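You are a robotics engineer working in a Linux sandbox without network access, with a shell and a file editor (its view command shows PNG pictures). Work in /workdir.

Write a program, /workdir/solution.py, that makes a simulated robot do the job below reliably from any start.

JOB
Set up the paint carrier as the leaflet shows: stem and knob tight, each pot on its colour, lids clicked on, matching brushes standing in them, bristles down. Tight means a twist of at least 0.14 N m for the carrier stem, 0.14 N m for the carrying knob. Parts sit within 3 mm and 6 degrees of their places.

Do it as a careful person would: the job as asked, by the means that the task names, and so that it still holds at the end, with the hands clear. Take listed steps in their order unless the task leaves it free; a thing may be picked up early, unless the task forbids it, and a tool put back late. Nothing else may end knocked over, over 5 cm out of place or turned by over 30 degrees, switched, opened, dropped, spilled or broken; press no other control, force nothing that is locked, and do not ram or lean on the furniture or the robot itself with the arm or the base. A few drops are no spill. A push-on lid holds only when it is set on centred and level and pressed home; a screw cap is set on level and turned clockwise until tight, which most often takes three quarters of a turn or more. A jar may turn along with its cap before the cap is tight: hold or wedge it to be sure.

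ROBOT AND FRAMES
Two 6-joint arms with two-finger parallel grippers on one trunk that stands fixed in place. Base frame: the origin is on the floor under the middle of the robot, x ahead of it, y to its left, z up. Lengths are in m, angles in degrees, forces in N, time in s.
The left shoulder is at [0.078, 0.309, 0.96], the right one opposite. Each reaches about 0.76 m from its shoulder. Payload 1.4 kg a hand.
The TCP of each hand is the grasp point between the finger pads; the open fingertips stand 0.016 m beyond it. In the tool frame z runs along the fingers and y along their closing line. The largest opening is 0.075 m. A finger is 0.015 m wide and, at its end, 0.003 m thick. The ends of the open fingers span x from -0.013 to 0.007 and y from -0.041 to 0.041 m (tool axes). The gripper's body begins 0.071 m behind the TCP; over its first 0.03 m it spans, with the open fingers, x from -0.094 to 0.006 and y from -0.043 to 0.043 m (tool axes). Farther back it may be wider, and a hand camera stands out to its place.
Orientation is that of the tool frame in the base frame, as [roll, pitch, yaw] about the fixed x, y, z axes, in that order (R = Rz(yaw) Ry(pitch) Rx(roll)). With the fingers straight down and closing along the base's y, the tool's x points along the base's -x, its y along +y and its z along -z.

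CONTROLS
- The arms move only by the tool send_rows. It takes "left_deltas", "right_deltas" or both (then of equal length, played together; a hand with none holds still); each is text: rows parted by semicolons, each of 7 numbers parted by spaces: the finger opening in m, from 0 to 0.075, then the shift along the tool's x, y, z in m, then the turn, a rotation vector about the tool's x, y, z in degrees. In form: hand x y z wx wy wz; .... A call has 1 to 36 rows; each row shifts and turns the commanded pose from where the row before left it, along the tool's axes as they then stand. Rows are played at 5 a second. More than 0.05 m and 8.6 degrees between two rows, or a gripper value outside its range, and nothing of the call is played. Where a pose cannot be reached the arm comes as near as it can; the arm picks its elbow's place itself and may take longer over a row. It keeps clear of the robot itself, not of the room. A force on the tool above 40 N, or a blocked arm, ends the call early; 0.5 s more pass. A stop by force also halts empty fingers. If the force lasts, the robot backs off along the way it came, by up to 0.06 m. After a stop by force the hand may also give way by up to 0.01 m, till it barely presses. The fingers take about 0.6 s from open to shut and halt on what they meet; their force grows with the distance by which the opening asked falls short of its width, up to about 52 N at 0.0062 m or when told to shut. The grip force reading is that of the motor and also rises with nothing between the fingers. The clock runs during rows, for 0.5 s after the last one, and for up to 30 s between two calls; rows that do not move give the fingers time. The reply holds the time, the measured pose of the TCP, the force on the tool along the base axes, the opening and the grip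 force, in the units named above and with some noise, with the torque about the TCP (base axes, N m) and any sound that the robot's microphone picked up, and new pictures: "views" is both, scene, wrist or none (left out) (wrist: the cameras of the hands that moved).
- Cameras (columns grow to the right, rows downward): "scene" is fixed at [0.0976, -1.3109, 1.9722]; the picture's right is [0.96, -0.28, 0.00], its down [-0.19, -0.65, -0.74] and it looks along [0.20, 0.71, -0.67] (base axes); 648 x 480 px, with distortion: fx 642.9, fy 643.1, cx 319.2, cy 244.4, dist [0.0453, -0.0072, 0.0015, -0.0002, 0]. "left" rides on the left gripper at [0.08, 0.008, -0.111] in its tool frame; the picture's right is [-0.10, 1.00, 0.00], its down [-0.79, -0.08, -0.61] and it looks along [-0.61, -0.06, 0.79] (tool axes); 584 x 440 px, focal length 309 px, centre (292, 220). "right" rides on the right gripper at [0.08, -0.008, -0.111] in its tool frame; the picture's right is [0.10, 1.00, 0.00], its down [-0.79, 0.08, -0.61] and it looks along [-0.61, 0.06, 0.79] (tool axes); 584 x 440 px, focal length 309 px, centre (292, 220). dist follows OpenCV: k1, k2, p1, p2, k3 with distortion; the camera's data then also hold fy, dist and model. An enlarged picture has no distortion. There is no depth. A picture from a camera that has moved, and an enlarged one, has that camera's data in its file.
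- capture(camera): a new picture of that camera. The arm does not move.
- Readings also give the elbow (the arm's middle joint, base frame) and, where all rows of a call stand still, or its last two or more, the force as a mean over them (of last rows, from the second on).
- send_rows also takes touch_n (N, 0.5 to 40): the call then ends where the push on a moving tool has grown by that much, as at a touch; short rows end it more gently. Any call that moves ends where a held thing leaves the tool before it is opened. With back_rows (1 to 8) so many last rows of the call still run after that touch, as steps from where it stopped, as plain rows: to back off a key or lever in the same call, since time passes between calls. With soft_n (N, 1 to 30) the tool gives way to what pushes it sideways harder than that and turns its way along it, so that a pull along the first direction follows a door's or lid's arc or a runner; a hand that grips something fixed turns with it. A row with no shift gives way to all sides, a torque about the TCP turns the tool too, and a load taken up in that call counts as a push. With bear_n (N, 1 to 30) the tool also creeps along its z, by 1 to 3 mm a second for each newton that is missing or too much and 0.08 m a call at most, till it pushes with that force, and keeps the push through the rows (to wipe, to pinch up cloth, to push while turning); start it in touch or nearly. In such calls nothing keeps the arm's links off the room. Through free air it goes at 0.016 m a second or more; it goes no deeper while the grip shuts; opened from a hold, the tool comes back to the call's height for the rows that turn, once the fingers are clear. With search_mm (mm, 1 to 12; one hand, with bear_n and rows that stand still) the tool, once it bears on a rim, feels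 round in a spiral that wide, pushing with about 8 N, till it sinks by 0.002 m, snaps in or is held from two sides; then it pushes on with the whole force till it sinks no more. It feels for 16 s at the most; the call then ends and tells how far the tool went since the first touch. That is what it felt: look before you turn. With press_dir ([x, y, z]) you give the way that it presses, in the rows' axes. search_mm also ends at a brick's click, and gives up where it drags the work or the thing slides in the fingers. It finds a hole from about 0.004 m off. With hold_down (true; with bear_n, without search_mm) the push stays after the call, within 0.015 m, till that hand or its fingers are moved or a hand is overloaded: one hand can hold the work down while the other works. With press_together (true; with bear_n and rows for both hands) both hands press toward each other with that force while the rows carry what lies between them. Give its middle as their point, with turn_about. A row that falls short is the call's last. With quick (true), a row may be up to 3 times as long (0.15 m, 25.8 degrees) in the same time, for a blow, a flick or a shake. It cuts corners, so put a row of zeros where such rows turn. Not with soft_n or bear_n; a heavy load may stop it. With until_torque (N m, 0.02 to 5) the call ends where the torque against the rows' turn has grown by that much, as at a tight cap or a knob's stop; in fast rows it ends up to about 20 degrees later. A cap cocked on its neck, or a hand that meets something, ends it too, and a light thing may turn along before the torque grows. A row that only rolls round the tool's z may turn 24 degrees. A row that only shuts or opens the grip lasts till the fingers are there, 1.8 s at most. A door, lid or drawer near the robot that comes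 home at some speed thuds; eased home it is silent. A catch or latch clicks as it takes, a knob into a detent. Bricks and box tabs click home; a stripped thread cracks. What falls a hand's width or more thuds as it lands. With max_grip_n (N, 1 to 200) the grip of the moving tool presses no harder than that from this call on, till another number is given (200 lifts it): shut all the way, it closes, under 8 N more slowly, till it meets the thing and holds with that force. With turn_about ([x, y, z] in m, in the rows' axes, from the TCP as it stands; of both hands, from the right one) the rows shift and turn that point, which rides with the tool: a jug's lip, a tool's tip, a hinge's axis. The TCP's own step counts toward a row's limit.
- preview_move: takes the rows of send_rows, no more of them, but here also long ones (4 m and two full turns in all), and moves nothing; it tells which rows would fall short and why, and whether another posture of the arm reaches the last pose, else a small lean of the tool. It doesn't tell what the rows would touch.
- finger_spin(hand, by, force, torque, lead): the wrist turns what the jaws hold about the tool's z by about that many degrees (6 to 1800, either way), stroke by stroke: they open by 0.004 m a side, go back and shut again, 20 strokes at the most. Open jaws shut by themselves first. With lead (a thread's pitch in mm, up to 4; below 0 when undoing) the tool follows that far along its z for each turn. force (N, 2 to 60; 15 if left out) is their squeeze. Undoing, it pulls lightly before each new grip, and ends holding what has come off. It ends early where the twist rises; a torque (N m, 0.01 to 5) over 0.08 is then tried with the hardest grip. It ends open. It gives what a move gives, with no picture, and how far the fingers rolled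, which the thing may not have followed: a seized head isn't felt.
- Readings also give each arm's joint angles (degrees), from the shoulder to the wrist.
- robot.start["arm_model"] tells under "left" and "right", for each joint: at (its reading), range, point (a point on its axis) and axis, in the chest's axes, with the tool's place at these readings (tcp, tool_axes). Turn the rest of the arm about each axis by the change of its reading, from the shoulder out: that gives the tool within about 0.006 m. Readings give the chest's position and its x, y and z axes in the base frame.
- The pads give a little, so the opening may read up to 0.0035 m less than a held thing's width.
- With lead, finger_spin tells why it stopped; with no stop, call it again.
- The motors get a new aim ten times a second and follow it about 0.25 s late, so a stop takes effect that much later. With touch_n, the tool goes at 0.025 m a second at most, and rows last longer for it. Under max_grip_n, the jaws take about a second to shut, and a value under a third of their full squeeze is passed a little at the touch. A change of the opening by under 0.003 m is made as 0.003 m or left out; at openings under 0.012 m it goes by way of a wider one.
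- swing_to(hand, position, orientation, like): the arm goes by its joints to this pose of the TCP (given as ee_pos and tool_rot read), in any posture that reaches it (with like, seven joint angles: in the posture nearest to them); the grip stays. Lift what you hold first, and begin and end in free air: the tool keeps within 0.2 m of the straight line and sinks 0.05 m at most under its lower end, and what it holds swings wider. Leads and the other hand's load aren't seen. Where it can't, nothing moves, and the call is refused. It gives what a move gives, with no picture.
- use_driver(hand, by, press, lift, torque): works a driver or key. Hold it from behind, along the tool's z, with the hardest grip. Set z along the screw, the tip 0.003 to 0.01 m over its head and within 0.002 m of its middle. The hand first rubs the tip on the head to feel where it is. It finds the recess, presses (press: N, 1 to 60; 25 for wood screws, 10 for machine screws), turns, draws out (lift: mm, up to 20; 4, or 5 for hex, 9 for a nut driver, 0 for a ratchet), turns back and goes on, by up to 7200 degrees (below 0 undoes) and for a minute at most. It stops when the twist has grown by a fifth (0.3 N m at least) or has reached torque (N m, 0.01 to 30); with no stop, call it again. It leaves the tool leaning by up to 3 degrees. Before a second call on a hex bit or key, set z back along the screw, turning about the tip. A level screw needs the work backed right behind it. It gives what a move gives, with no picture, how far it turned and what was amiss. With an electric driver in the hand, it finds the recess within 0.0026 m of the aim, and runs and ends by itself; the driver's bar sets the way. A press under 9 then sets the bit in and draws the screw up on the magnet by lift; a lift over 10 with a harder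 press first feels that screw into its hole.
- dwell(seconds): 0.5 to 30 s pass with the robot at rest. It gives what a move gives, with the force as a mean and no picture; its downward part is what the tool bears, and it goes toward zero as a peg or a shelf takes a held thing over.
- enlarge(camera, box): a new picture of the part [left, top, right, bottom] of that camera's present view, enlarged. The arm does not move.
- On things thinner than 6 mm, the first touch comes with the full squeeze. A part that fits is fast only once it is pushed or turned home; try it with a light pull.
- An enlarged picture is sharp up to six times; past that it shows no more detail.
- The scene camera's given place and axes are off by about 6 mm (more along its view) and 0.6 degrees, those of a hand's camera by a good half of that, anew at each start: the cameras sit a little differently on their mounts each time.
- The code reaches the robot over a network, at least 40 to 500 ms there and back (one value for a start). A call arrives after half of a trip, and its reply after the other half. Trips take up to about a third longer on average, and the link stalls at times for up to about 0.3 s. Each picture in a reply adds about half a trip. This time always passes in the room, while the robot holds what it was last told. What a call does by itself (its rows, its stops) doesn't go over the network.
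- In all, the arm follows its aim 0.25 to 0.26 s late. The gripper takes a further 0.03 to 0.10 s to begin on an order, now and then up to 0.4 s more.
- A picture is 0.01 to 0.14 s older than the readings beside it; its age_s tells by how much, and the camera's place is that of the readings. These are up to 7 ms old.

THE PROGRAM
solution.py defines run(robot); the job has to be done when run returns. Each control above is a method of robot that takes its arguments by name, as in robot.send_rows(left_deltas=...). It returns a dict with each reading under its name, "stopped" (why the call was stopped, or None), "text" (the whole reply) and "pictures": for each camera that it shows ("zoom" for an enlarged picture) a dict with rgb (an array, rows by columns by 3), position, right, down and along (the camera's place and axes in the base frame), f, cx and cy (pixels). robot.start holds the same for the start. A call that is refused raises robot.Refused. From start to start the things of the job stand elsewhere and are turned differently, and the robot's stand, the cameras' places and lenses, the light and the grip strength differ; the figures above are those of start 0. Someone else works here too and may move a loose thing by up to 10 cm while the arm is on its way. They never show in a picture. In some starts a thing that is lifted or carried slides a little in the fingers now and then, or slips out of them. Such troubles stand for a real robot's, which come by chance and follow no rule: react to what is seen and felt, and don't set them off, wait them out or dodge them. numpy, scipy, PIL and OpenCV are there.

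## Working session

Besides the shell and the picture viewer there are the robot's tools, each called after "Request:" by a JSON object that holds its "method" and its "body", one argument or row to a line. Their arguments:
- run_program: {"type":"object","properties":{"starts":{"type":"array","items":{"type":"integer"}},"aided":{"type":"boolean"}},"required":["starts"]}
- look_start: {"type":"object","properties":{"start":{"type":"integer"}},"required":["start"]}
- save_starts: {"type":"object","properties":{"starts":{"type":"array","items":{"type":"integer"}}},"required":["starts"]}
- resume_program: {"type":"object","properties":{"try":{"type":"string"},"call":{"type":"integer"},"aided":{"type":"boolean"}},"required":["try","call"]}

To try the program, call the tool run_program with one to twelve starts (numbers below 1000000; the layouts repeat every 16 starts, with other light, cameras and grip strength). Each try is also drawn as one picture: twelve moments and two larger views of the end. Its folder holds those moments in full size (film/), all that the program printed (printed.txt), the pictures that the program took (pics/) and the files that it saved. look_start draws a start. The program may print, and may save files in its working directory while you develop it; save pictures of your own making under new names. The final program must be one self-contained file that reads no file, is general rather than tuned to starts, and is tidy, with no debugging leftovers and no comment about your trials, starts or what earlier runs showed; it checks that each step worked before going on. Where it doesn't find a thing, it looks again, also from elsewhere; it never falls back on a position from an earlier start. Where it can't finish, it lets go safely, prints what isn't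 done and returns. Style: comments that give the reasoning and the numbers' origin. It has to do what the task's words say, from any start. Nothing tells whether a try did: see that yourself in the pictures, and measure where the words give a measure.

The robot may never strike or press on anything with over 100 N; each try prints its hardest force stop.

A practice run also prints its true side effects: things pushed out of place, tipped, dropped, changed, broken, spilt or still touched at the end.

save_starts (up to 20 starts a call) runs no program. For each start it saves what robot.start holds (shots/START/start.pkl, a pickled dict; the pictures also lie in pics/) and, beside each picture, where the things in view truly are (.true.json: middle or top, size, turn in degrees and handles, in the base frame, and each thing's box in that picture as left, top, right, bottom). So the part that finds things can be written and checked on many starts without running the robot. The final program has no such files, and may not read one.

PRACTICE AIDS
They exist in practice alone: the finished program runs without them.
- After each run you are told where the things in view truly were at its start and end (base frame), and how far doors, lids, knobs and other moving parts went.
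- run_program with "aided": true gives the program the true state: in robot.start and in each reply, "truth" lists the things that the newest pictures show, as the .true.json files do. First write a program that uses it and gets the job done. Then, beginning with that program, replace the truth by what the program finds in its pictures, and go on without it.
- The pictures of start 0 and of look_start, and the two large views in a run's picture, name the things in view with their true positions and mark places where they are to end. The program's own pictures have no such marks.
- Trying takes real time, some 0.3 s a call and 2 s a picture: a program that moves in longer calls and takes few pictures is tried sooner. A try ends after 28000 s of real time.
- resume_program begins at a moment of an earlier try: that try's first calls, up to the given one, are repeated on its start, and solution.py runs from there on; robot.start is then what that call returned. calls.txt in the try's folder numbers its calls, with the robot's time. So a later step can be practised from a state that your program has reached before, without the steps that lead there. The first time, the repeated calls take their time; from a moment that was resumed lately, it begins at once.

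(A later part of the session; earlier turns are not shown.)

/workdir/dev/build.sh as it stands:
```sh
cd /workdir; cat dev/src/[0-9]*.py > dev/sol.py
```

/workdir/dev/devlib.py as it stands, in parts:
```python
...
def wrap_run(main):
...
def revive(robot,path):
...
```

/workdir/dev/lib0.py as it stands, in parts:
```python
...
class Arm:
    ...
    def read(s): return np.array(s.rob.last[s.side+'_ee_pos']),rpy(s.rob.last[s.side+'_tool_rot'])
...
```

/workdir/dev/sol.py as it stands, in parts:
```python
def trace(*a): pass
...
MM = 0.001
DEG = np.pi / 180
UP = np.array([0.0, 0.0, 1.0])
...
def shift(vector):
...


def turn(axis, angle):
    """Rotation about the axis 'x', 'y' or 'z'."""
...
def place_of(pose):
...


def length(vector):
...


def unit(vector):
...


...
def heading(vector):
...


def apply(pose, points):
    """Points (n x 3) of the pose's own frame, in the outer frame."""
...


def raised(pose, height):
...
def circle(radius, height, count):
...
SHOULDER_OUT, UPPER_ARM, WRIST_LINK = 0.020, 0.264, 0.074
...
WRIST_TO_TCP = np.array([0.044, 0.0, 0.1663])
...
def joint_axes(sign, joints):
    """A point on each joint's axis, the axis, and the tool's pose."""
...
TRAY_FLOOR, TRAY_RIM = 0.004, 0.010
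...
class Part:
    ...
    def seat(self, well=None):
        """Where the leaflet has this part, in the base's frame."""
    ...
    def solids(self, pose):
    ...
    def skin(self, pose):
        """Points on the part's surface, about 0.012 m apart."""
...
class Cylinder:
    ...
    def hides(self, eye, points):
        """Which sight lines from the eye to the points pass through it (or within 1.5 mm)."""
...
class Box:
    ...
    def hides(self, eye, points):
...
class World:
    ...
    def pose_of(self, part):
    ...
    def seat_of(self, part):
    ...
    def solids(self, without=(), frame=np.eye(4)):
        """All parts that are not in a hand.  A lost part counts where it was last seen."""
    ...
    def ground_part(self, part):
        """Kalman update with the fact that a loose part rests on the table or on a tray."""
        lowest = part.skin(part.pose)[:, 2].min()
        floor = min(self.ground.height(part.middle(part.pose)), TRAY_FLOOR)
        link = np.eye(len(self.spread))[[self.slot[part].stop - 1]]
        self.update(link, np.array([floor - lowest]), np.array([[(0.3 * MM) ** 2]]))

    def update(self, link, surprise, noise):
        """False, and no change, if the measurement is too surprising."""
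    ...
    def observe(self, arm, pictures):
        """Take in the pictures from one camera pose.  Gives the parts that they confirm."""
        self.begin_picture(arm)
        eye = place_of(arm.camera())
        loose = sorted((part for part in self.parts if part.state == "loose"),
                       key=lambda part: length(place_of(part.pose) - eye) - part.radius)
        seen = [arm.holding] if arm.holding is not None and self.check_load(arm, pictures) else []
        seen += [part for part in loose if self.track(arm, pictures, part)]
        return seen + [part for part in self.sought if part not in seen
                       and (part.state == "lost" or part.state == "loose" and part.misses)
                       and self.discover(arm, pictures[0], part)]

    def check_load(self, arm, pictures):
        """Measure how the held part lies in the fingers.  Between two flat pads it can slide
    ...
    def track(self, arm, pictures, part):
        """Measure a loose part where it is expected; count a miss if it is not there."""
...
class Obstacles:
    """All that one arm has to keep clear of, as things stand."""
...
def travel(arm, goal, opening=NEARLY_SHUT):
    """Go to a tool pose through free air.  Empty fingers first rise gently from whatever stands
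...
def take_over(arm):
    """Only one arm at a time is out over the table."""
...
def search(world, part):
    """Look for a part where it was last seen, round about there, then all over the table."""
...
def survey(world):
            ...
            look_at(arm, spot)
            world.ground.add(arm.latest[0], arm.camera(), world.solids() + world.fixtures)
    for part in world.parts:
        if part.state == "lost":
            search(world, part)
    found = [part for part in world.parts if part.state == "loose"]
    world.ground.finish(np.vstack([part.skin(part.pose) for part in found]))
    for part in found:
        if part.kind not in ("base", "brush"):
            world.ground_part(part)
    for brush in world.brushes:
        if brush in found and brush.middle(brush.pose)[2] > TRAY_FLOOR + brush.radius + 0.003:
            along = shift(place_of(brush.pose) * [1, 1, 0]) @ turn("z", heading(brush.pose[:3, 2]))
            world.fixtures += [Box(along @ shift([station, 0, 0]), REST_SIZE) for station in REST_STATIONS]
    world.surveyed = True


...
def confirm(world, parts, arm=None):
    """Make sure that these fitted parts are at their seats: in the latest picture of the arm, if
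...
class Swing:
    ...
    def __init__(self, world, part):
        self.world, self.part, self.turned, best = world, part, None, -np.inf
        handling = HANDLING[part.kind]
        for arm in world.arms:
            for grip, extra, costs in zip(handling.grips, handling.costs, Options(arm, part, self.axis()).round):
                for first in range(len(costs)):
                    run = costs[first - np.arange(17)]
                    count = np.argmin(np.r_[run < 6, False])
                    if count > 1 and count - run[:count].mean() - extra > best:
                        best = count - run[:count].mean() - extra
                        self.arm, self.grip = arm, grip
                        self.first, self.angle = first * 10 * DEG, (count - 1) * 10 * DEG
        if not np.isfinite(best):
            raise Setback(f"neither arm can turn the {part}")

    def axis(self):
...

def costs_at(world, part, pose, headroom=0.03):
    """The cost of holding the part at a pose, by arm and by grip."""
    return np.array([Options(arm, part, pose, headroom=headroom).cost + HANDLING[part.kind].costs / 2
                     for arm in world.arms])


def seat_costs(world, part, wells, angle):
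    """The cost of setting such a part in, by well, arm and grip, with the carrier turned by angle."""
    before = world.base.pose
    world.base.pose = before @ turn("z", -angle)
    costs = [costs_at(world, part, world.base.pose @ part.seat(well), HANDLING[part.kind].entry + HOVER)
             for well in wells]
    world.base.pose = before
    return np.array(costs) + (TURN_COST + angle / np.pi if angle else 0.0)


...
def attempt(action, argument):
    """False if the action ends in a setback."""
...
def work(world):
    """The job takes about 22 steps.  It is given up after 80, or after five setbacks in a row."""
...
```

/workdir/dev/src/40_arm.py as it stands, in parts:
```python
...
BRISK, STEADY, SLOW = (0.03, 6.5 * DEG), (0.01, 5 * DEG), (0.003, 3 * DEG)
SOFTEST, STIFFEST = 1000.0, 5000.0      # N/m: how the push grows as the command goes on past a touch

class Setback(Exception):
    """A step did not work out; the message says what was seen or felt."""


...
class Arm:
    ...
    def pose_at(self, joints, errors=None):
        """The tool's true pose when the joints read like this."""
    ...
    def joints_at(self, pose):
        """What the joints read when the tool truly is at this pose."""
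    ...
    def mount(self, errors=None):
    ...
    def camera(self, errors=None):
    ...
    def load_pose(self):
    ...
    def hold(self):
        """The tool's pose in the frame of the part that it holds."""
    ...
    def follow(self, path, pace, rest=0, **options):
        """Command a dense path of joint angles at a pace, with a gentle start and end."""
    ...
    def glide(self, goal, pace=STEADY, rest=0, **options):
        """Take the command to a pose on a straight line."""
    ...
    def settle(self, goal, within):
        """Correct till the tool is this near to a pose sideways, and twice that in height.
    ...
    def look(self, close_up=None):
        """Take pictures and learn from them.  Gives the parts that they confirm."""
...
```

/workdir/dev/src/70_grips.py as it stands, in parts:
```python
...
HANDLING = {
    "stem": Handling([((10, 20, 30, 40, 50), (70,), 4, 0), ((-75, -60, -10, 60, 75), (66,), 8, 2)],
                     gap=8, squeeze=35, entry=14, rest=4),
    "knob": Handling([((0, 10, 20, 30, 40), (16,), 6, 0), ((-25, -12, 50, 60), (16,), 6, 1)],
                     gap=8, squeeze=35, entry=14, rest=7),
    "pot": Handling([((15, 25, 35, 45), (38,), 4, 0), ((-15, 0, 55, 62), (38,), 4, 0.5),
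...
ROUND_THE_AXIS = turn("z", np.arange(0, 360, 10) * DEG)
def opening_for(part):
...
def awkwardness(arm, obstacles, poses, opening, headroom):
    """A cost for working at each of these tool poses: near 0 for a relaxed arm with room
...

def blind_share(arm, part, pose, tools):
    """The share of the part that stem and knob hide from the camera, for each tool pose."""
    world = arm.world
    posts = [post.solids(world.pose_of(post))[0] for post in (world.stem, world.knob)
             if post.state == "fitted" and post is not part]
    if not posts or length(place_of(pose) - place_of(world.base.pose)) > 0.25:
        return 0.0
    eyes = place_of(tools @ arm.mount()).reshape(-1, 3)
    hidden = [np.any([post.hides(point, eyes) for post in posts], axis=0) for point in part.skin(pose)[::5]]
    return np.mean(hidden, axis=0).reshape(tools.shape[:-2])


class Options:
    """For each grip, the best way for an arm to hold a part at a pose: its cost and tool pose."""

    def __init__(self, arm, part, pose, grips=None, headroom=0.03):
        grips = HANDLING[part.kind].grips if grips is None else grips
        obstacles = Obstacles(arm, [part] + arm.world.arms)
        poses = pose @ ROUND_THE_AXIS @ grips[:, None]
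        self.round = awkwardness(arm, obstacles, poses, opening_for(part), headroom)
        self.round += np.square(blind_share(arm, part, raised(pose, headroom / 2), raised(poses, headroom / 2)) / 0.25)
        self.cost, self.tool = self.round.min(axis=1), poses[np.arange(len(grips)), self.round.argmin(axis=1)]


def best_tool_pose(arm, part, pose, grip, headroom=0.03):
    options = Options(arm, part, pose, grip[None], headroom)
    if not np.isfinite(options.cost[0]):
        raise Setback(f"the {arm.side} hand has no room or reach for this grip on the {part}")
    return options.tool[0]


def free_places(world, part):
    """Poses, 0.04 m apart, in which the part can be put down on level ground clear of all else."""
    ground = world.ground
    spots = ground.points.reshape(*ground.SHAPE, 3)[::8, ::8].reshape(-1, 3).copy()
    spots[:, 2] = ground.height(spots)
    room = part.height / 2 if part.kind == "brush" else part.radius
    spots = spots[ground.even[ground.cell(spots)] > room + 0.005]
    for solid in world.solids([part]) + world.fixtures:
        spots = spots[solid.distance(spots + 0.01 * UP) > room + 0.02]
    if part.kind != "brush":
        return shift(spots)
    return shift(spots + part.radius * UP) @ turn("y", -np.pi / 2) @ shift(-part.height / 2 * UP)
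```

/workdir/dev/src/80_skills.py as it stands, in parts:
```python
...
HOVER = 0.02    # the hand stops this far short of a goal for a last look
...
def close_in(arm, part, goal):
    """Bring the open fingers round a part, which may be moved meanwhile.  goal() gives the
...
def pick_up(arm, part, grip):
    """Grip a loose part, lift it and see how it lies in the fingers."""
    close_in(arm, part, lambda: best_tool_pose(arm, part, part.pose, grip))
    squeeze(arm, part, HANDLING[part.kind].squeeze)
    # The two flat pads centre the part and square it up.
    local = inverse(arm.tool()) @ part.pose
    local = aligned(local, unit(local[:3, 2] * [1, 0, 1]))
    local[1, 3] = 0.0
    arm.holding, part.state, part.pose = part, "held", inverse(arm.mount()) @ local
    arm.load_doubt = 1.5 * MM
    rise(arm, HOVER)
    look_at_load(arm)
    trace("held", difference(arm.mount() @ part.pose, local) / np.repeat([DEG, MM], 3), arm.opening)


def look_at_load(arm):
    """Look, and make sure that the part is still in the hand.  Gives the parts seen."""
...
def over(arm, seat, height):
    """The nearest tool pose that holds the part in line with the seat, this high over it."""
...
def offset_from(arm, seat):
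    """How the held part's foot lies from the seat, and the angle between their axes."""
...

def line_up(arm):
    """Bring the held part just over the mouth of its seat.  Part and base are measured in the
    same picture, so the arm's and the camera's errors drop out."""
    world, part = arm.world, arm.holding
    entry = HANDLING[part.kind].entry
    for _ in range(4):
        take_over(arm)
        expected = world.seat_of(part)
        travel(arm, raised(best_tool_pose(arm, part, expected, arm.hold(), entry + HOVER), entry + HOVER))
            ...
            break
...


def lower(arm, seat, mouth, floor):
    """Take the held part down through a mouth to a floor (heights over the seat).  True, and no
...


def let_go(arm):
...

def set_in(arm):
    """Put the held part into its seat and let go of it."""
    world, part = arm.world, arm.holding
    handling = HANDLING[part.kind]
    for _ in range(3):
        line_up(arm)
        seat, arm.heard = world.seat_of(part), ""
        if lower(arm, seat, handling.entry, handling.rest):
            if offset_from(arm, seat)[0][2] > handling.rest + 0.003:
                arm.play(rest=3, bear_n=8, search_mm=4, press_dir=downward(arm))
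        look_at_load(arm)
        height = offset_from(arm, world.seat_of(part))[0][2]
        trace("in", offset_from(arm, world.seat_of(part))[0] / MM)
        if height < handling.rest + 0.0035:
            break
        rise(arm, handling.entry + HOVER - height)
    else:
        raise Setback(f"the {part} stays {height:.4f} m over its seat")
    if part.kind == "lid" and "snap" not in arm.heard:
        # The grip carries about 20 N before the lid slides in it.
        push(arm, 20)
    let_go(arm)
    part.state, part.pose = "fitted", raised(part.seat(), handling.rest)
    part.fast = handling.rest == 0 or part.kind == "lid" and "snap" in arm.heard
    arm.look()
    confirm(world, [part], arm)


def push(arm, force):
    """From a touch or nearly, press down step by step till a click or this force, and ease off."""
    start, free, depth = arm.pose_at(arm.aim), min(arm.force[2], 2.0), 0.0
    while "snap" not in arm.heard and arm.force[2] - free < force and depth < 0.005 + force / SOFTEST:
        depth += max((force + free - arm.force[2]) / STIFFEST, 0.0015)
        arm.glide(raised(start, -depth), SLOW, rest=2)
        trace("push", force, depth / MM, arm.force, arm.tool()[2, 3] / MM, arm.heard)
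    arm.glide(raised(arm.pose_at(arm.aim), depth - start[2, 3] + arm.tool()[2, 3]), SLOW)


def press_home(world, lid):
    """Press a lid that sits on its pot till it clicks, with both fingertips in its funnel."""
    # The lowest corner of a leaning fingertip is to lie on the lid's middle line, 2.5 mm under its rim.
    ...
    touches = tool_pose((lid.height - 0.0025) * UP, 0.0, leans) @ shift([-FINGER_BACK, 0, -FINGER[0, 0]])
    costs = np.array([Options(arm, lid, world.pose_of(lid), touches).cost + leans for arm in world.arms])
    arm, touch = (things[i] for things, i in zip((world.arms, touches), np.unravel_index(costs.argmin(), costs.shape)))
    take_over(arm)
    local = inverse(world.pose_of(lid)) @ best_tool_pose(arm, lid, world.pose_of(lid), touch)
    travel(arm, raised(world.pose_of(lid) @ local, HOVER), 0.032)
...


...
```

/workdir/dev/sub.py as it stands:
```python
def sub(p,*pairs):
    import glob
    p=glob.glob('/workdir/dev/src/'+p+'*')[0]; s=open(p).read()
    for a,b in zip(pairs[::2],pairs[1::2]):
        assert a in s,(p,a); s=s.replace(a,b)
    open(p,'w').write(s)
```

```bash
cd /workdir; python - <<'E'
import sys; sys.path.insert(0,'dev')
from sub import sub
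sub('30','''        seen = [arm.holding] if arm.holding is not None and self.check_load(arm, pictures) else []
        seen += [part for part in loose if self.track(arm, pictures, part)]
''','''        seen = [part for part in loose if self.track(arm, pictures, part)]
        seen += [arm.holding] if arm.holding is not None and self.check_load(arm, pictures) else []
''','''        self.update(link, np.array([floor - lowest]), np.array([[(0.3 * MM) ** 2]]))
''','''        if abs(floor - lowest) < 0.7 * TRAY_FLOOR:
            self.update(link, np.array([floor - lowest]), np.array([[(0.3 * MM) ** 2]]))
''')
sub('60','''        if part.kind not in ("base", "brush"):
            world.ground_part(part)''','''        world.ground_part(part)''')
s=open('dev/src/70_grips.py').read()
a=s.index('def blind_share'); b=s.index('def free_places')
s=s[:a]+'''def blind_share(arm, part, pose, tools):
    """The share of the part that stem and knob hide from the camera, for each tool pose."""
    world = arm.world
    if part in (world.stem, world.knob):
        return 0.0
    posts = [post.solids(world.seat_of(post))[0] for post in (world.stem, world.knob)]
    eyes = place_of(tools @ arm.mount()).reshape(-1, 3)
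    hidden = [np.any([post.hides(point, eyes) for post in posts], axis=0) for point in part.skin(pose)[::5]]
    return np.mean(hidden, axis=0).reshape(tools.shape[:-2])


def slant(tool):
    """The wrist joints are some forty times softer than the others, so the hand pushes along the
    line through them.  Gives that line's level part, as seen from the origin of the outer frame."""
    return unit(apply(tool, -WRIST_TO_TCP[None] - WRIST_LINK / 2 * UP)[..., 0, :]) * [1, 1, 0]


class Options:
    """For each grip, the best way for an arm to hold a part at a pose: its cost and tool pose.
    At its seat the part also has to be in view and, unless it is a brush, be pushed straight."""

    def __init__(self, arm, part, pose, grips=None, at_seat=False):
        grips = HANDLING[part.kind].grips if grips is None else grips
        entry = HANDLING[part.kind].entry if at_seat else 0.01
        poses = pose @ ROUND_THE_AXIS @ grips[:, None]
        self.round = awkwardness(arm, Obstacles(arm, [part] + arm.world.arms), poses, opening_for(part), entry + HOVER)
        if at_seat:
            self.round += np.square(blind_share(arm, part, raised(pose, entry), raised(poses, entry)) / 0.25)
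            self.round += np.square(length(slant(grips[:, None])) / 0.3) * (part.kind != "brush")
        self.cost, self.tool = self.round.min(axis=1), poses[np.arange(len(grips)), self.round.argmin(axis=1)]


def best_tool_pose(arm, part, pose, grip, at_seat=False):
    options = Options(arm, part, pose, grip[None], at_seat)
    if not np.isfinite(options.cost[0]):
        raise Setback(f"the {arm.side} hand has no room or reach for this grip on the {part}")
    return options.tool[0]


'''+s[b:]
open('dev/src/70_grips.py','w').write(s)
sub('85','Options(arm, part, self.axis()).round)','Options(arm, part, self.axis(), at_seat=True).round)','run < 6','run < 8')
sub('90','def costs_at(world, part, pose, headroom=0.03):','def costs_at(world, part, pose, at_seat=False):','headroom=headroom','at_seat=at_seat','''[costs_at(world, part, world.base.pose @ part.seat(well), HANDLING[part.kind].entry + HOVER)
             for well in wells]''','[costs_at(world, part, world.base.pose @ part.seat(well), at_seat=True) for well in wells]')
s=open('dev/src/80_skills.py').read()
a=s.index('def line_up'); b=s.index('def lower')
s=s[:a]+'''def carry_over(arm):
    """Bring the held part over its seat, following the base if that has been moved."""
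    world, part = arm.world, arm.holding
    for _ in range(4):
        take_over(arm)
        tool = best_tool_pose(arm, part, world.seat_of(part), arm.hold(), at_seat=True)
        travel(arm, raised(tool, HANDLING[part.kind].entry + HOVER))
        if world.base not in look_at_load(arm):
            search(world, world.base)
        elif length(offset_from(arm, world.seat_of(part))[0][:2]) < 0.015:
            return
    raise Setback(f"the {part} does not get over its place")


def line_up(arm, aside):
    """Bring the held part just over the mouth of its seat, or this far beside that.  Part and base
    are measured in the same picture, so the arm's and the camera's errors drop out."""
    world, part = arm.world, arm.holding
    # A mouth leaves about 0.5 mm round its part, and its chamfer 1 mm more.
    for tolerance in np.array([0.9, 1.0, 1.2, 1.5, 2.0]) * MM:
        arm.settle(over(arm, shift(aside) @ world.seat_of(part), HANDLING[part.kind].entry + 0.006), 0.7 * MM)
        seen = look_at_load(arm)
        offset, tilt = offset_from(arm, shift(aside) @ world.seat_of(part))
        trace("line_up", offset / MM, "%.1f" % (tilt / DEG))
        if world.base not in seen or length(offset[:2]) > 0.015:
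            carry_over(arm)
        elif length(offset[:2]) < tolerance and tilt < 2 * DEG * tolerance / MM:
            return shift(aside) @ world.seat_of(part)
    raise Setback(f"the {part} does not come to rest over its place")


'''+s[b:]
a=s.index('def set_in'); b=s.index('def press_home')
s=s[:a]+'''def set_in(arm):
    """Put the held part into its seat and let go of it.  Where it lands on the rim, it is lifted
    and tried a little to one side: the wrist is too soft to drag it along."""
    world, part = arm.world, arm.holding
    handling = HANDLING[part.kind]
    carry_over(arm)
    # A slanted push slides down the chamfer on the wrist's side and jams on the other.
    bias = 0.002 * slant(shift(-place_of(arm.load_pose())) @ arm.tool()) * (part.kind != "brush")
    # The picture is least sure of depth, so the first tries are along the line of sight.
    ring = apply(turn("z", heading(place_of(arm.camera() - arm.load_pose()))), circle(0.0016, 0, 6))[[0, 3, 1, 5, 2, 4]]
    for aside in bias + np.vstack([np.zeros(3), ring, 2 * ring[:2]]):
        seat, arm.heard = line_up(arm, aside), ""
        lower(arm, seat, handling.entry, handling.rest)
        look_at_load(arm)
        height = offset_from(arm, world.seat_of(part))[0][2]
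        trace("in", offset_from(arm, world.seat_of(part))[0] / MM)
        if height < (handling.entry + handling.rest) / 2:
            break
        arm.glide(raised(arm.pose_at(arm.aim), handling.entry + 0.009 - height), SLOW)
    else:
        raise Setback(f"the {part} stays {height:.4f} m over its seat")
    if part.kind == "lid":
        # The grip carries about 18 N before the lid slides in it.
        push(arm, 18)
    let_go(arm)
    part.state, part.pose = "fitted", raised(part.seat(), handling.rest)
    part.fast = handling.rest == 0 or part.kind == "lid" and "snap" in arm.heard
    arm.look()
    confirm(world, [part], arm)


def push(arm, force):
    """From a touch or nearly, press down step by step till a click or this force, and ease off.
    The wrist is wound up against the push as it grows, which keeps it upright."""
    start, free, depth = arm.pose_at(arm.aim), min(arm.force[2], 2.0), 0.0
    at, axes, tool = joint_axes(arm.sign, arm.read)
    wind_up = np.sum(axes * np.cross(place_of(tool) - at, -UP), axis=1) * WRIST_GIVE
    path = [arm.aim]
    while "snap" not in arm.heard and arm.force[2] - free < force and depth < 0.005 + force / SOFTEST:
        depth += np.clip((force + free - arm.force[2]) / STIFFEST, 0.001, 0.002)
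        path.append(arm.joints_at(raised(start, -depth)) + wind_up * max(arm.force[2] - free, 0))
        arm.follow(np.array(path[-2:]), STEADY, rest=2)
        trace("push", force, "%.1f" % (depth / MM), arm.force, (place_of(arm.tool() - start)) / MM, (arm.aim - arm.read)[3:] / DEG, arm.heard)
    arm.follow(np.array([arm.aim, arm.joints_at(raised(start, arm.tool()[2, 3] - start[2, 3]))]), STEADY)


'''+s[b:]
s=s.replace('touches).cost + leans for','touches, True).cost for').replace('best_tool_pose(arm, lid, world.pose_of(lid), touch)','best_tool_pose(arm, lid, world.pose_of(lid), touch, at_seat=True)')
s=s.replace('''    close_in(arm, part, lambda: best''','''    arm.world.ground_part(part)
    close_in(arm, part, lambda: best''')
open('dev/src/80_skills.py','w').write(s)
sub('40','''

class Setback(''','''# Radians per N m.  The wrist joints give about 0.1; less is taken, so as never to overdo it.
WRIST_GIVE = np.array([0, 0, 0, 0.07, 0.07, 0.07])


class Setback(''')
E
sh dev/build.sh; sed -n 8,18p dev/src/40_arm.py
cat > solution.py <<'E'
import sys; sys.path.insert(0,'/workdir/dev')
from devlib import *
def main(robot):
    W=revive(robot,'019_start4/s/0538.pkl'); work(W)
run=wrap_run(main)
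E
cat > dev/n.sh <<'E'
# n.sh RUN [pattern-to-drop]
grep -v " look \|load 0...$\|${2:-zzzz}" /workdir/runs/$(echo $1 | sed 's/:/_start/')/notes.txt | tr -s ' ' | sed 's/^\[\([0-9]*\) [0-9]*s\]/\1/; s/\[ /[/g; s/ \]/]/g; s/\(\.[0-9][0-9][0-9]\)[0-9]*/\1/g' | cut -c1-150
E
```

```text
# Paces as (shift, turn) a row; the control allows 0.05 m and 8.6 degrees.
BRISK, STEADY, SLOW = (0.03, 6.5 * DEG), (0.01, 5 * DEG), (0.003, 3 * DEG)
SOFTEST, STIFFEST = 1000.0, 5000.0      # N/m: how the push grows as the command goes on past a touch
# Radians per N m.  The wrist joints give about 0.1; less is taken, so as never to overdo it.
WRIST_GIVE = np.array([0, 0, 0, 0.07, 0.07, 0.07])


class Setback(Exception):
    """A step did not work out; the message says what was seen or felt."""
```

Request:
{"method": "resume_program", "body": {
  "try": "019_start4",
  "call": 538,
  "aided": true
}}

```text
start 4: the program ran to its end; ended at 2153 s after 568 calls; force stops 0; side effects: carrier brush blue is still touched; carrier brush purple is still touched; picture: runs/021_start4/film.png
truly, at the start (base frame, m): carrier base middle [0.375, -0.043, 0.761], turned -179.0 degrees; red pot middle [0.448, 0.359, 0.771], turned -89.0 degrees; red stubby brush middle [0.421, -0.309, 0.756], turned -97.0 degrees; yellow pot middle [0.347, 0.185, 0.771], turned -89.0 degrees; yellow stubby brush middle [0.409, -0.404, 0.756], turned -97.0 degrees; green pot middle [0.413, 0.274, 0.771], turned 118.0 degrees; green stubby brush middle [0.426, -0.261, 0.756], turned -97.0 degrees; blue pot middle [0.343, 0.357, 0.771], turned -89.0 degrees; blue stubby brush middle [0.415, -0.356, 0.756], turned -97.0 degrees; purple pot middle [0.421, 0.19, 0.771], turned 161.0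 degrees; purple stubby brush middle [0.403, -0.452, 0.756], turned -97.0 degrees; funnel lid middle [0.238, 0.354, 0.752], turned 91.0 degrees; funnel lid middle [0.24, 0.268, 0.752], turned 91.0 degrees; funnel lid middle [0.242, 0.182, 0.752], turned 91.0 degrees; funnel lid middle [0.265, -0.251, 0.752], turned 83.0 degrees; funnel lid middle [0.255, -0.337, 0.752], turned 83.0 degrees
truly, at the end (base frame, m): carrier base middle [0.373, -0.042, 0.761], turned 172.0 degrees; red pot middle [0.383, 0.025, 0.779], turned -173.0 degrees; red stubby brush middle [0.391, -0.305, 0.756], turned -97.0 degrees; yellow pot middle [0.312, -0.012, 0.779], turned -106.0 degrees; yellow stubby brush middle [0.379, -0.4, 0.756], turned -97.0 degrees; green pot middle [0.326, -0.091, 0.779], turned 16.0 degrees; green stubby brush middle [0.397, -0.257, 0.756], turned -97.0 degrees; blue pot middle [0.406, -0.102, 0.779], turned 145.0 degrees; blue stubby brush middle [0.235, -0.492, 0.971], turned -135.0 degrees; purple pot middle [0.44, -0.03, 0.779], turned 165.0 degrees; purple stubby brush middle [0.236, -0.493, 0.982], turned -131.0 degrees; funnel lid middle [0.44, -0.03, 0.801], turned -7.0 degrees; funnel lid middle [0.312, -0.012, 0.801], turned 125.0 degrees; funnel lid middle [0.406, -0.102, 0.801], turned 0.0 degrees; funnel lid middle [0.383, 0.025, 0.801], turned 89.0 degrees; funnel lid middle [0.326, -0.091, 0.801], turned -171.0 degrees
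Setback: there is no free place for the blue brush
Setback: the red brush is not seen where it was
Setback: there is no free place for the blue brush
Setback: the red brush is not seen where it was
Setback: there is no free place for the blue brush
Setback: the red brush is not seen where it was
Setback: there is no free place for the blue brush
Setback: the red brush is not seen where it was
Setback: there is no free place for the blue brush
Setback: the red brush is not seen where it was
Setback: there is no free place for the blue brush
Setback: the red brush is not seen where it was
Setback: there is no free place for the blue brush
Setback: the red brush is not seen where it was
Setback: there is no free place for the blue brush
Setback: the red brush is not seen where it was
Setback: there is no free place for the blue brush
Setback: the red brush is not seen where it was
Setback: there is no free place for the blue brush
Setback: the red brush is not seen where it was
Setback: there is no free place for the blue brush
Setback: the red brush is not seen where it was
Setback: there is no free place for the blue brush
Setback: the red brush is not seen where it was
Setback: there is no free place for the blue brush
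Setback: the red brush is not seen where it was
Setback: there is no free place for the blue brush
Setback: the red brush is not seen where it was
Setback: there is no free place for the blue brush
Setback: the red brush is not seen where it was
Setback: there is no free place for the blue brush
Setback: the red brush is not seen where it was
Setback: there is no free place for the blue brush
Setback: the red brush is not seen where it was
Setback: there is no free place for the blue brush
Setback: the red brush is not seen where it was
Setback: there is no free place for the blue brush
Setback: the red brush is not seen where it was
Setback: there is no free place for the blue brush
Setback: the red brush is not seen where it was
Setback: there is no free place for the blue brush
Setback: the red brush is not seen where it was
Setback: there is no free place for the blue brush
Setback: the red brush is not seen where it was
Setback: there is no free place for the blue brush
Setback: the red brush is not seen where it was
Setback: there is no free place for the blue brush
Setback: the red brush is not seen where it was
Setback: there is no free place for the blue brush
Not done: red brush, yellow brush, green brush, blue brush, purple brush
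```

```bash
cd /workdir; sh dev/n.sh 021:4 "lower\|held\|load" | awk '/SETBACK/{n++} n<4' | cut -c1-110
```

```text
0 MOVE 2.4 yellow pot left 1 lean 25 turn 0.0 None
4 SETBACK the yellow pot is not seen where it was
9 MOVE 2.4 yellow pot left 1 lean 25 turn 0.0 None
27 line_up [0.24 0.2 21.92] 0.2
35 in [0. 0.37 0.07]
37 gauge yellow pot [0.44 0.66 0.41] 0.2 0.87
37 MOVE 1.8 lid left 4 lean 10 turn 0.0 None
57 line_up [-0.44 0.46 17.27] 0.1
67 in [0.32 -0.27 1.24]
68 push 18 2.0 [0.21 -0.2 2.53] [-3.26 2.43 -7.03] [-0.11 -0.22 -0.65] 
69 push 18 4.0 [1.7 -1.51 4.45] [-3.29 2.49 -7.6] [-0.47 -0.16 -0.64] 
70 push 18 6.0 [-3.12 2.88 4.11] [-2.95 2.11 -7.95] [-1.35 -0.08 -0.66] 
71 push 18 8.0 [2.77 -2.21 8.06] [-3.19 2.35 -8.62] [-1.37 -0.11 -0.66] 
72 push 18 10.0 [2.71 -2.3 9.05] [-3.4 2.68 -8.98] [-0.81 0.05 -0.68] 
73 push 18 11.8 [-2.98 2.07 9.87] [-3.07 2.31 -9.16] [-1.24 0.07 -0.71] 
74 push 18 13.5 [1.15 -1.14 12.85] [-3.15 2.35 -9.84] [-1.27 0.09 -0.63] 
75 ! {'heard': 'snap'}
75 push 18 14.6 [-2.84 2.58 11.79] [-2.98 2.35 -10.49] [-1.67 0.1 -0.68] snap
78 gauge lid [-0.98 -1.57 -0.43] 0.9 0.92
78 MOVE 1.6 lid right 3 lean 10 turn 0.0 None
100 line_up [0.54 -0.24 18.75] 0.2
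109 in [1.33 0.07 0.1]
110 push 18 2.0 [0.48 0.03 6.13] [-4.04 2.34 0.75] [-0.25 0.22 -1.06] 
111 push 18 4.0 [-2.32 -1.1 7.12] [-3.66 2.44 0.67] [-0.97 0.36 -0.96] 
112 push 18 6.0 [0.48 0.46 12.86] [-3.94 2.67 -0.15] [-1.21 0.39 -0.94] 
113 push 18 7.3 [-1.87 -1.05 12.27] [-3.58 2.42 -0.19] [-1.44 0.76 -0.8] 
114 ! {'heard': 'snap'}
114 push 18 8.7 [0.02 0.33 15.21] [-3.74 1.51 -1.43] [-1.18 0.66 -0.63] snap
117 gauge lid [0.11 -1.89 -0.65] 0.6 0.95
117 MOVE 1.4 lid right 0 lean 10 turn 0.0 None
137 line_up [0.53 -0.39 18.13] 0.2
145 in [0.47 -0.13 1.33]
146 push 18 2.0 [0.61 0.62 5.25] [-2.32 3.5 1.82] [-0.62 0.21 -0.63] 
147 push 18 4.0 [-0.09 0.02 6.91] [-1.99 3.25 1.19] [-0.88 0.27 -0.6] 
148 push 18 6.0 [1.64 1.85 10.93] [-2.42 2.96 0.56] [-0.72 0.26 -0.66] 
149 push 18 7.6 [-2.18 -1.96 9.84] [-2.12 3.45 0.5] [-1.03 0.32 -0.62] 
150 push 18 9.4 [-1.64 -1.99 13.16] [-2.01 3.65 0.01] [-1.41 0.31 -0.66] 
151 ! {'heard': 'snap'}
151 push 18 10.5 [-1.23 -1.31 13.93] [-2.25 3.57 -0.9] [-1.57 0.47 -0.58] snap
154 gauge lid [1.15 -1.09 -0.93] 0.7 0.83
154 MOVE 1.6 lid right 2 lean 10 turn 0.0 None
172 line_up [-0.12 0.36 19.35] 0.2
181 in [0.12 0.14 1.14]
182 push 18 2.0 [-1.09 -0.98 3.73] [-3.13 2.69 0.94] [-0.68 -0.26 -1.01] 
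183 push 18 4.0 [0.01 0.21 7.82] [-3.07 2.55 0.36] [-1.03 -0.23 -0.99] 
184 push 18 6.0 [-1.95 -1.27 9.93] [-2.74 2.78 -0.05] [-1.4 -0.2 -1.] 
185 push 18 7.7 [-0.58 0.18 14.96] [-2.85 2.7 -0.73] [-1.65 -0.18 -1.01] 
186 ! {'heard': 'snap'}
186 push 18 8.7 [-0.49 -0.15 14.41] [-3.06 2.73 -1.51] [-1.7 -0.04 -0.99] snap
189 gauge lid [1.23 -0.64 -1.15] 0.6 0.95
189 MOVE 1.6 lid left 1 lean 10 turn 0.0 None
214 line_up [-0.6 0.38 17.99] 0.1
223 in [0.61 0.09 1.3]
224 push 18 2.0 [0.32 -0.26 2.07] [-3.95 1.57 -3.53] [-0.69 0.49 -0.98] 
225 push 18 4.0 [0.5 -0.38 5.37] [-3.92 1.54 -4.05] [-1. 0.52 -0.98] 
226 push 18 6.0 [-1.35 1.84 8.68] [-3.83 1.65 -4.78] [-1.4 0.45 -1.09] 
227 push 18 8.0 [-2.11 2.84 12.44] [-3.25 1.1 -5.12] [-2.02 0.68 -1.05] 
228 ! {'heard': 'snap'}
228 push 18 9.3 [-0.23 0.4 14.65] [-3.57 1.48 -6.34] [-2.08 0.81 -0.9] snap
231 gauge lid [-0.56 -1.14 -0.99] 0.6 0.93
231 MOVE 2.0 purple brush right 4 lean -54 turn 0.0 None
265 SETBACK the purple brush does not get over its place
267 SETBACK there is no free place for the purple brush
267 MOVE 1.6 blue brush right 3 lean -62 turn 0.0 None
```

```bash
cd /workdir; awk '/^\[231 /{p=1} /^\[3[0-9][0-9] /{p=0} p' runs/021_start4/notes.txt | tr -s ' ' | cut -c1-150 | head -40; python dev/relook.py 021:4 $(awk '/^\[23[2-9] |^\[2[4-6][0-9] /' runs/021_start4/notes.txt | grep " look " | awk '{print $4}' | head -6) | cut -c1-120
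```

```text
[231 1508s] look 231 left 0.22 seen 1 base 
[231 1508s] gauge lid [-0.56 -1.14 -0.99] 0.6 0.93
[231 1508s] MOVE 2.0 purple brush right 4 lean -54 turn 0.0 None
[236 1520s] look 235 right 0.28 seen 5 
[238 1524s] look 238 right 0.16 seen 4 
[245 1533s] load 0.71
[245 1533s] look 244 right 0.39 seen 5 
[245 1533s] held [-0.07 0.02 0.03 -0.21 -0.29 -0.24] 0.01
[248 1540s] load 0.69
[248 1540s] look 247 right 1.43 seen 1 ['base']
[250 1549s] load 0.71
[250 1549s] look 250 right 0.30 seen 3 base 
[253 1556s] load 0.70
[253 1556s] look 252 right 1.39 seen 1 ['base']
[255 1564s] load 0.70
[255 1564s] look 255 right 0.35 seen 3 base 
[258 1572s] load 0.71
[258 1572s] look 257 right 1.56 seen 1 ['base']
[260 1581s] load 0.70
[260 1581s] look 260 right 0.36 seen 3 base 
[263 1588s] load 0.70
[263 1588s] look 262 right 1.50 seen 1 ['base']
[265 1597s] load 0.71
[265 1597s] look 265 right 0.32 seen 3 base 
[265 1597s] SETBACK the purple brush does not get over its place
[267 1602s] SETBACK there is no free place for the purple brush
[267 1602s] MOVE 1.6 blue brush right 3 lean -62 turn 0.0 None
[270 1607s] load 0.72
[270 1607s] look 269 right 0.41 seen 4 
[270 1607s] SETBACK the blue brush is not seen where it was
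[272 1613s] SETBACK there is no free place for the purple brush
[272 1613s] MOVE 1.6 blue brush right 3 lean -62 turn 0.0 None
[275 1615s] load 0.69
[275 1615s] look 274 right 0.45 seen 4 ['blue brush']
[275 1615s] SETBACK the blue brush is not seen where it was
[277 1621s] SETBACK there is no free place for the purple brush
[279 1624s] load 0.70
[279 1624s] look 279 right 0.36 seen 6 base 
[279 1624s] MOVE 1.6 blue brush right 3 lean -62 turn 0.0 None
[282 1629s] load 0.69
235 ['purple brush', 'yellow brush', 'blue brush', 'red brush', 'green brush'] miss []
238 ['purple brush', 'yellow brush', 'blue brush', 'red brush'] miss []
load 0.71
244 ['yellow brush', 'blue brush', 'red brush', 'green brush', 'purple brush'] miss []
load 0.69
247 ['purple brush'] miss ['base']
load 0.71
250 ['base', 'green brush', 'purple brush'] miss []
load 0.70
252 ['purple brush'] miss ['base']
```

View /workdir/dev/m.png

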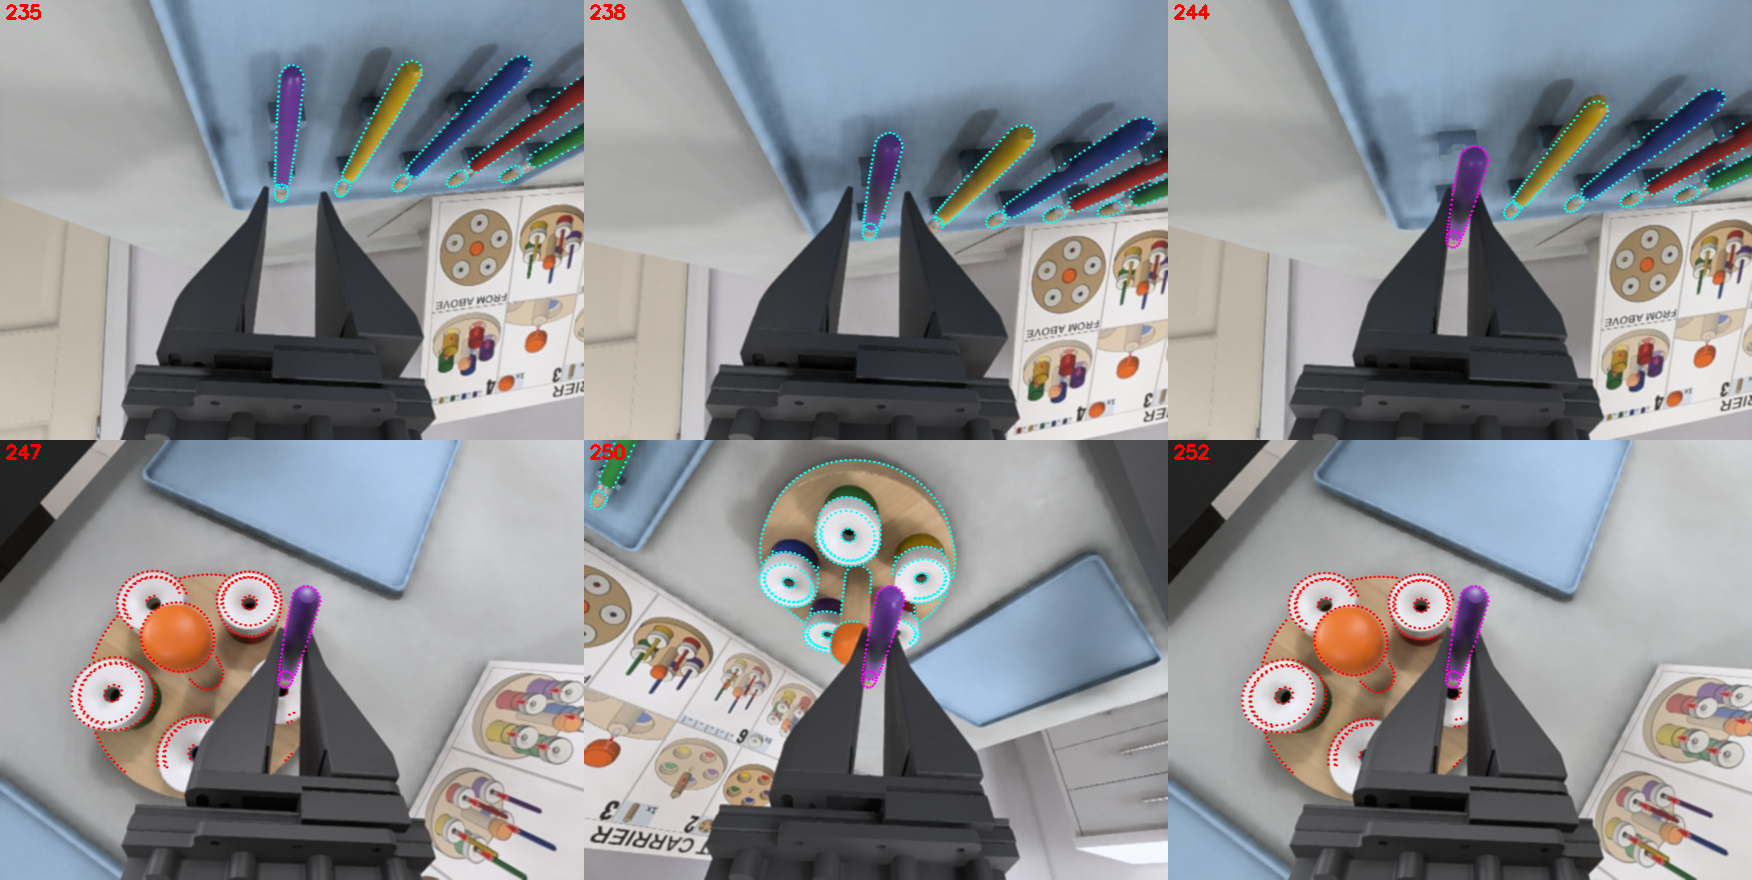

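```bash
cd /workdir; python - <<'E'
import sys; sys.path.insert(0,'dev')
from sub import sub
sub('20','ends.max(axis=0)), 0.98)','ends.max(axis=0)), 0.997)')
sub('70','return shift(spots + part.radius * UP) @','# The fingertips reach past a brush, so it is let go a little over the ground.\n    return shift(spots + 2 * part.radius * UP) @')
sub('80','''        # The grip carries about 18 N before the lid slides in it.
        push(arm, 18)''','''        push(arm, 26)''')
sub('90','''    for step in ([world.stem]''','''    for arm in world.arms:
        if arm.holding is not None:
            return set_in(arm)
    for step in ([world.stem]''','''    """The job takes about 22 steps.  It is given up after 80, or after five setbacks in a row."""
    setbacks = 0
    for _ in range(80):
        setbacks = 0 if attempt(advance, world) else setbacks + 1
        for arm in world.arms if setbacks else []:
            attempt(free_hand, arm)
        if world.inspected or setbacks == 5:
            break
''','''    """A part takes four steps at the most, so the job is given up after twelve without a gain."""
    most_done, idle = 0, 0
    while not world.inspected and idle < 12:
        if not attempt(advance, world):
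            for arm in world.arms:
                attempt(free_hand, arm)
        done = sum(part.fast for part in world.parts)
        most_done, idle = max(done, most_done), 0 if done > most_done else idle + 1
''')
E
sh dev/build.sh; python dev/relook.py 021:4 247 252; sed -n 768,772p runs/021_start4/calls.txt | cut -c1-100; sed -i "s#019_start4/s/0538#021_start4/s/0231#" solution.py
```

```text
load 0.69
247 ['base', 'purple brush'] miss []
load 0.70
252 ['base', 'purple brush'] miss []
768 1507.7 s send_rows
769 1508.1 s capture
770 1511.3 s send_rows
771 1517.2 s send_rows
772 1520.3 s send_rows
```

Request:
{"method": "resume_program", "body": {
  "try": "021_start4",
  "call": 769,
  "aided": true
}}

```text
start 4: the program ran to its end; ended at 2216 s after 324 calls; force stops 0; side effects: none; picture: runs/022_start4/film.png
truly, at the start (base frame, m): carrier base middle [0.375, -0.043, 0.761], turned -179.0 degrees; red pot middle [0.448, 0.359, 0.771], turned -89.0 degrees; red stubby brush middle [0.421, -0.309, 0.756], turned -97.0 degrees; yellow pot middle [0.347, 0.185, 0.771], turned -89.0 degrees; yellow stubby brush middle [0.409, -0.404, 0.756], turned -97.0 degrees; green pot middle [0.413, 0.274, 0.771], turned 118.0 degrees; green stubby brush middle [0.426, -0.261, 0.756], turned -97.0 degrees; blue pot middle [0.343, 0.357, 0.771], turned -89.0 degrees; blue stubby brush middle [0.415, -0.356, 0.756], turned -97.0 degrees; purple pot middle [0.421, 0.19, 0.771], turned 161.0 degrees; purple stubby brush middle [0.403, -0.452, 0.756], turned -97.0 degrees; funnel lid middle [0.238, 0.354, 0.752], turned 91.0 degrees; funnel lid middle [0.24, 0.268, 0.752], turned 91.0 degrees; funnel lid middle [0.242, 0.182, 0.752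], turned 91.0 degrees; funnel lid middle [0.265, -0.251, 0.752], turned 83.0 degrees; funnel lid middle [0.255, -0.337, 0.752], turned 83.0 degrees
truly, at the end (base frame, m): carrier base middle [0.373, -0.042, 0.761], turned 172.0 degrees; red pot middle [0.383, 0.025, 0.779], turned -172.0 degrees; red stubby brush middle [0.383, 0.025, 0.824], turned 61.0 degrees; yellow pot middle [0.312, -0.012, 0.779], turned -106.0 degrees; yellow stubby brush middle [0.336, 0.317, 0.75], turned 90.0 degrees; green pot middle [0.327, -0.091, 0.779], turned 16.0 degrees; green stubby brush middle [0.327, -0.091, 0.824], turned -157.0 degrees; blue pot middle [0.406, -0.102, 0.779], turned 145.0 degrees; blue stubby brush middle [0.406, -0.101, 0.824], turned -167.0 degrees; purple pot middle [0.441, -0.03, 0.779], turned 165.0 degrees; purple stubby brush middle [0.441, -0.03, 0.824], turned -147.0 degrees; funnel lid middle [0.441, -0.03, 0.801], turned -8.0 degrees; funnel lid middle [0.312, -0.012, 0.801], turned 125.0 degrees; funnel lid middle [0.406, -0.102, 0.801], turned 0.0 degrees; funnel lid middle [0.383, 0.025, 0.801], turned 89.0 degrees; funnel lid middle [0.327, -0.091, 0.801], turned -171.0 degrees
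Setback: the blue brush is not seen between the fingers
Setback: the blue brush is not seen between the fingers
Setback: the yellow brush is not seen in the fingers
Setback: the yellow brush is not seen between the fingers
Setback: the yellow brush does not get over its place
Setback: the left arm could not reach a pose
Setback: the yellow brush does not get over its place
Setback: the left hand has no room or reach for this grip on the yellow brush
Setback: the left arm could not reach a pose
Setback: the left arm could not reach a pose
Setback: the left arm could not reach a pose
Setback: the left arm could not reach a pose
Setback: the left arm could not reach a pose
Setback: the left arm could not reach a pose
Setback: the left arm could not reach a pose
Not done: yellow brush
```

```bash
cd /workdir; sh dev/n.sh 022:4 "lower\|held" | cut -c1-170 | head -64
```

```text
0 MOVE 2.0 purple brush right 4 lean -54 turn 0.0 None
20 line_up [-0.08 -0.13 55.23] 0.3
29 in [1.81 0.11 -0.31]
31 gauge purple brush [0.15 -0.57 -0.76] 0.4 0.69
31 MOVE 1.6 blue brush right 3 lean -62 turn 0.0 None
37 SETBACK the blue brush is not seen between the fingers
38 MOVE 1.6 blue brush right 3 lean -62 turn 0.0 None
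43 SETBACK the blue brush is not seen between the fingers
44 MOVE 1.6 blue brush right 3 lean -62 turn 0.0 None
63 line_up [-0.43 0.52 55.58] 0.2
73 in [1.21 1.49 -0.32]
75 gauge blue brush [0.24 -0.96 -0.3] 0.4 0.74
75 MOVE 1.6 red brush right 0 lean -62 turn 0.0 None
97 line_up [-0.01 -2.34 55.03] 0.3
102 line_up [0.44 -1.42 56.64] 0.4
105 line_up [0.41 -1.45 56.76] 0.3
109 line_up [0.13 -0.6 55.43] 0.1
119 in [0.04 -0.79 -0.19]
121 gauge red brush [-0.27 -0. -1.1] 0.4 0.87
121 MOVE 1.5 green brush right 2 lean -62 turn 0.0 None
139 line_up [-0.21 0.39 55.78] 0.3
147 in [0.89 0.68 -0.13]
149 gauge green brush [0.11 -0.44 -1.23] 0.4 0.71
149 MOVE 2.4 yellow brush right 1 lean -46 turn 0.0 None
164 SETBACK the yellow brush is not seen in the fingers
178 MOVE 3.9 yellow brush left 1 lean -45 turn 0.0 None
184 SETBACK the yellow brush is not seen between the fingers
185 MOVE 5.0 yellow brush left 1 lean -60 turn 0.0 None
195 load 0.75 [-1.07 -0.29 0.34 -0.33 4.51 25.05]
219 load 0.69 [2.47 -0.46 0.03 -1.11 -5.48 9.08]
222 SETBACK the yellow brush does not get over its place
226 ! {'left hand out of reach, approached as far as the arm can': "row 13 (row 13: the arm would meet the robot's body; short by 0.013 m and 3.0 degr
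226 SETBACK the left arm could not reach a pose
253 SETBACK the yellow brush does not get over its place
268 MOVE 8.2 yellow brush left 1 lean -75 turn 0.0 None
281 load 0.67 [-4.44 0.52 0.31 0.1 3.44 1.81]
284 load 0.74 [-5.49 0.48 0.23 0.81 5.76 15.2]
288 SETBACK the left hand has no room or reach for this grip on the yellow brush
293 load 0.72 [-2.33 0.25 -0.33 0.72 1.15 10.15]
303 MOVE 11.0 yellow brush left 1 lean -75 turn 0.0 None
310 ! {'left hand out of reach, approached as far as the arm can': "row 1 (row 1: the arm would meet the robot's body; short by 0.003 m and 0.0 degree
310 SETBACK the left arm could not reach a pose
311 MOVE 5.2 yellow brush left 1 lean -60 turn 0.0 None
312 ! {'left hand out of reach, approached as far as the arm can': "row 7 (row 7: the arm would meet the robot's body; short by 0.005 m and 1.0 degree
312 SETBACK the left arm could not reach a pose
313 MOVE 5.2 yellow brush left 1 lean -60 turn 0.0 None
314 ! {'left hand out of reach, approached as far as the arm can': "row 6 (row 6: the arm would meet the robot's body; short by 0.007 m and 0.0 degree
314 SETBACK the left arm could not reach a pose
315 MOVE 5.2 yellow brush left 1 lean -60 turn 0.0 None
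316 ! {'left hand out of reach, approached as far as the arm can': "row 5 (row 5: the arm would meet the robot's body; short by 0.007 m and 0.0 degree
316 SETBACK the left arm could not reach a pose
317 MOVE 5.2 yellow brush left 1 lean -60 turn 0.0 None
318 ! {'left hand out of reach, approached as far as the arm can': "row 5 (row 5: the arm would meet the robot's body; short by 0.008 m and 0.0 degree
318 SETBACK the left arm could not reach a pose
319 MOVE 5.2 yellow brush left 1 lean -60 turn 0.0 None
320 ! {'left hand out of reach, approached as far as the arm can': "row 5 (row 5: the arm would meet the robot's body; short by 0.008 m and 0.0 degree
320 SETBACK the left arm could not reach a pose
321 MOVE 5.2 yellow brush left 1 lean -60 turn 0.0 None
322 ! {'left hand out of reach, approached as far as the arm can': "row 6 (row 6: the arm would meet the robot's body; short by 0.007 m and 0.0 degree
322 SETBACK the left arm could not reach a pose
324 END real 644
```

```bash
cd /workdir; grep " look " runs/022_start4/notes.txt | awk '$4>=34 && $4<=43 || $4>=150 && $4<=200{printf "%s%s ", $4, (NF>8?"*"$9:"")}'; echo; python dev/relook.py 022:4 37 37l 163z 184 194 197 | cut -c1-120
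```

```text
34 37*['blue 40 43*['blue 152 155 161*LOAD-UNSEEN 163*LOAD-UNSEEN 168 177 181 184*['yellow 187 190 194 197 
37 ['yellow brush', 'red brush', 'green brush'] miss ['blue brush']
37 ['yellow brush', 'red brush', 'green brush'] miss ['blue brush']
163 [] miss []
184 [] miss ['yellow brush']
load 0.75 [-1.07 -0.29  0.34 -0.33  4.51 25.05]
194 ['yellow brush'] miss []
load 0.70
197 ['yellow brush'] miss []
```

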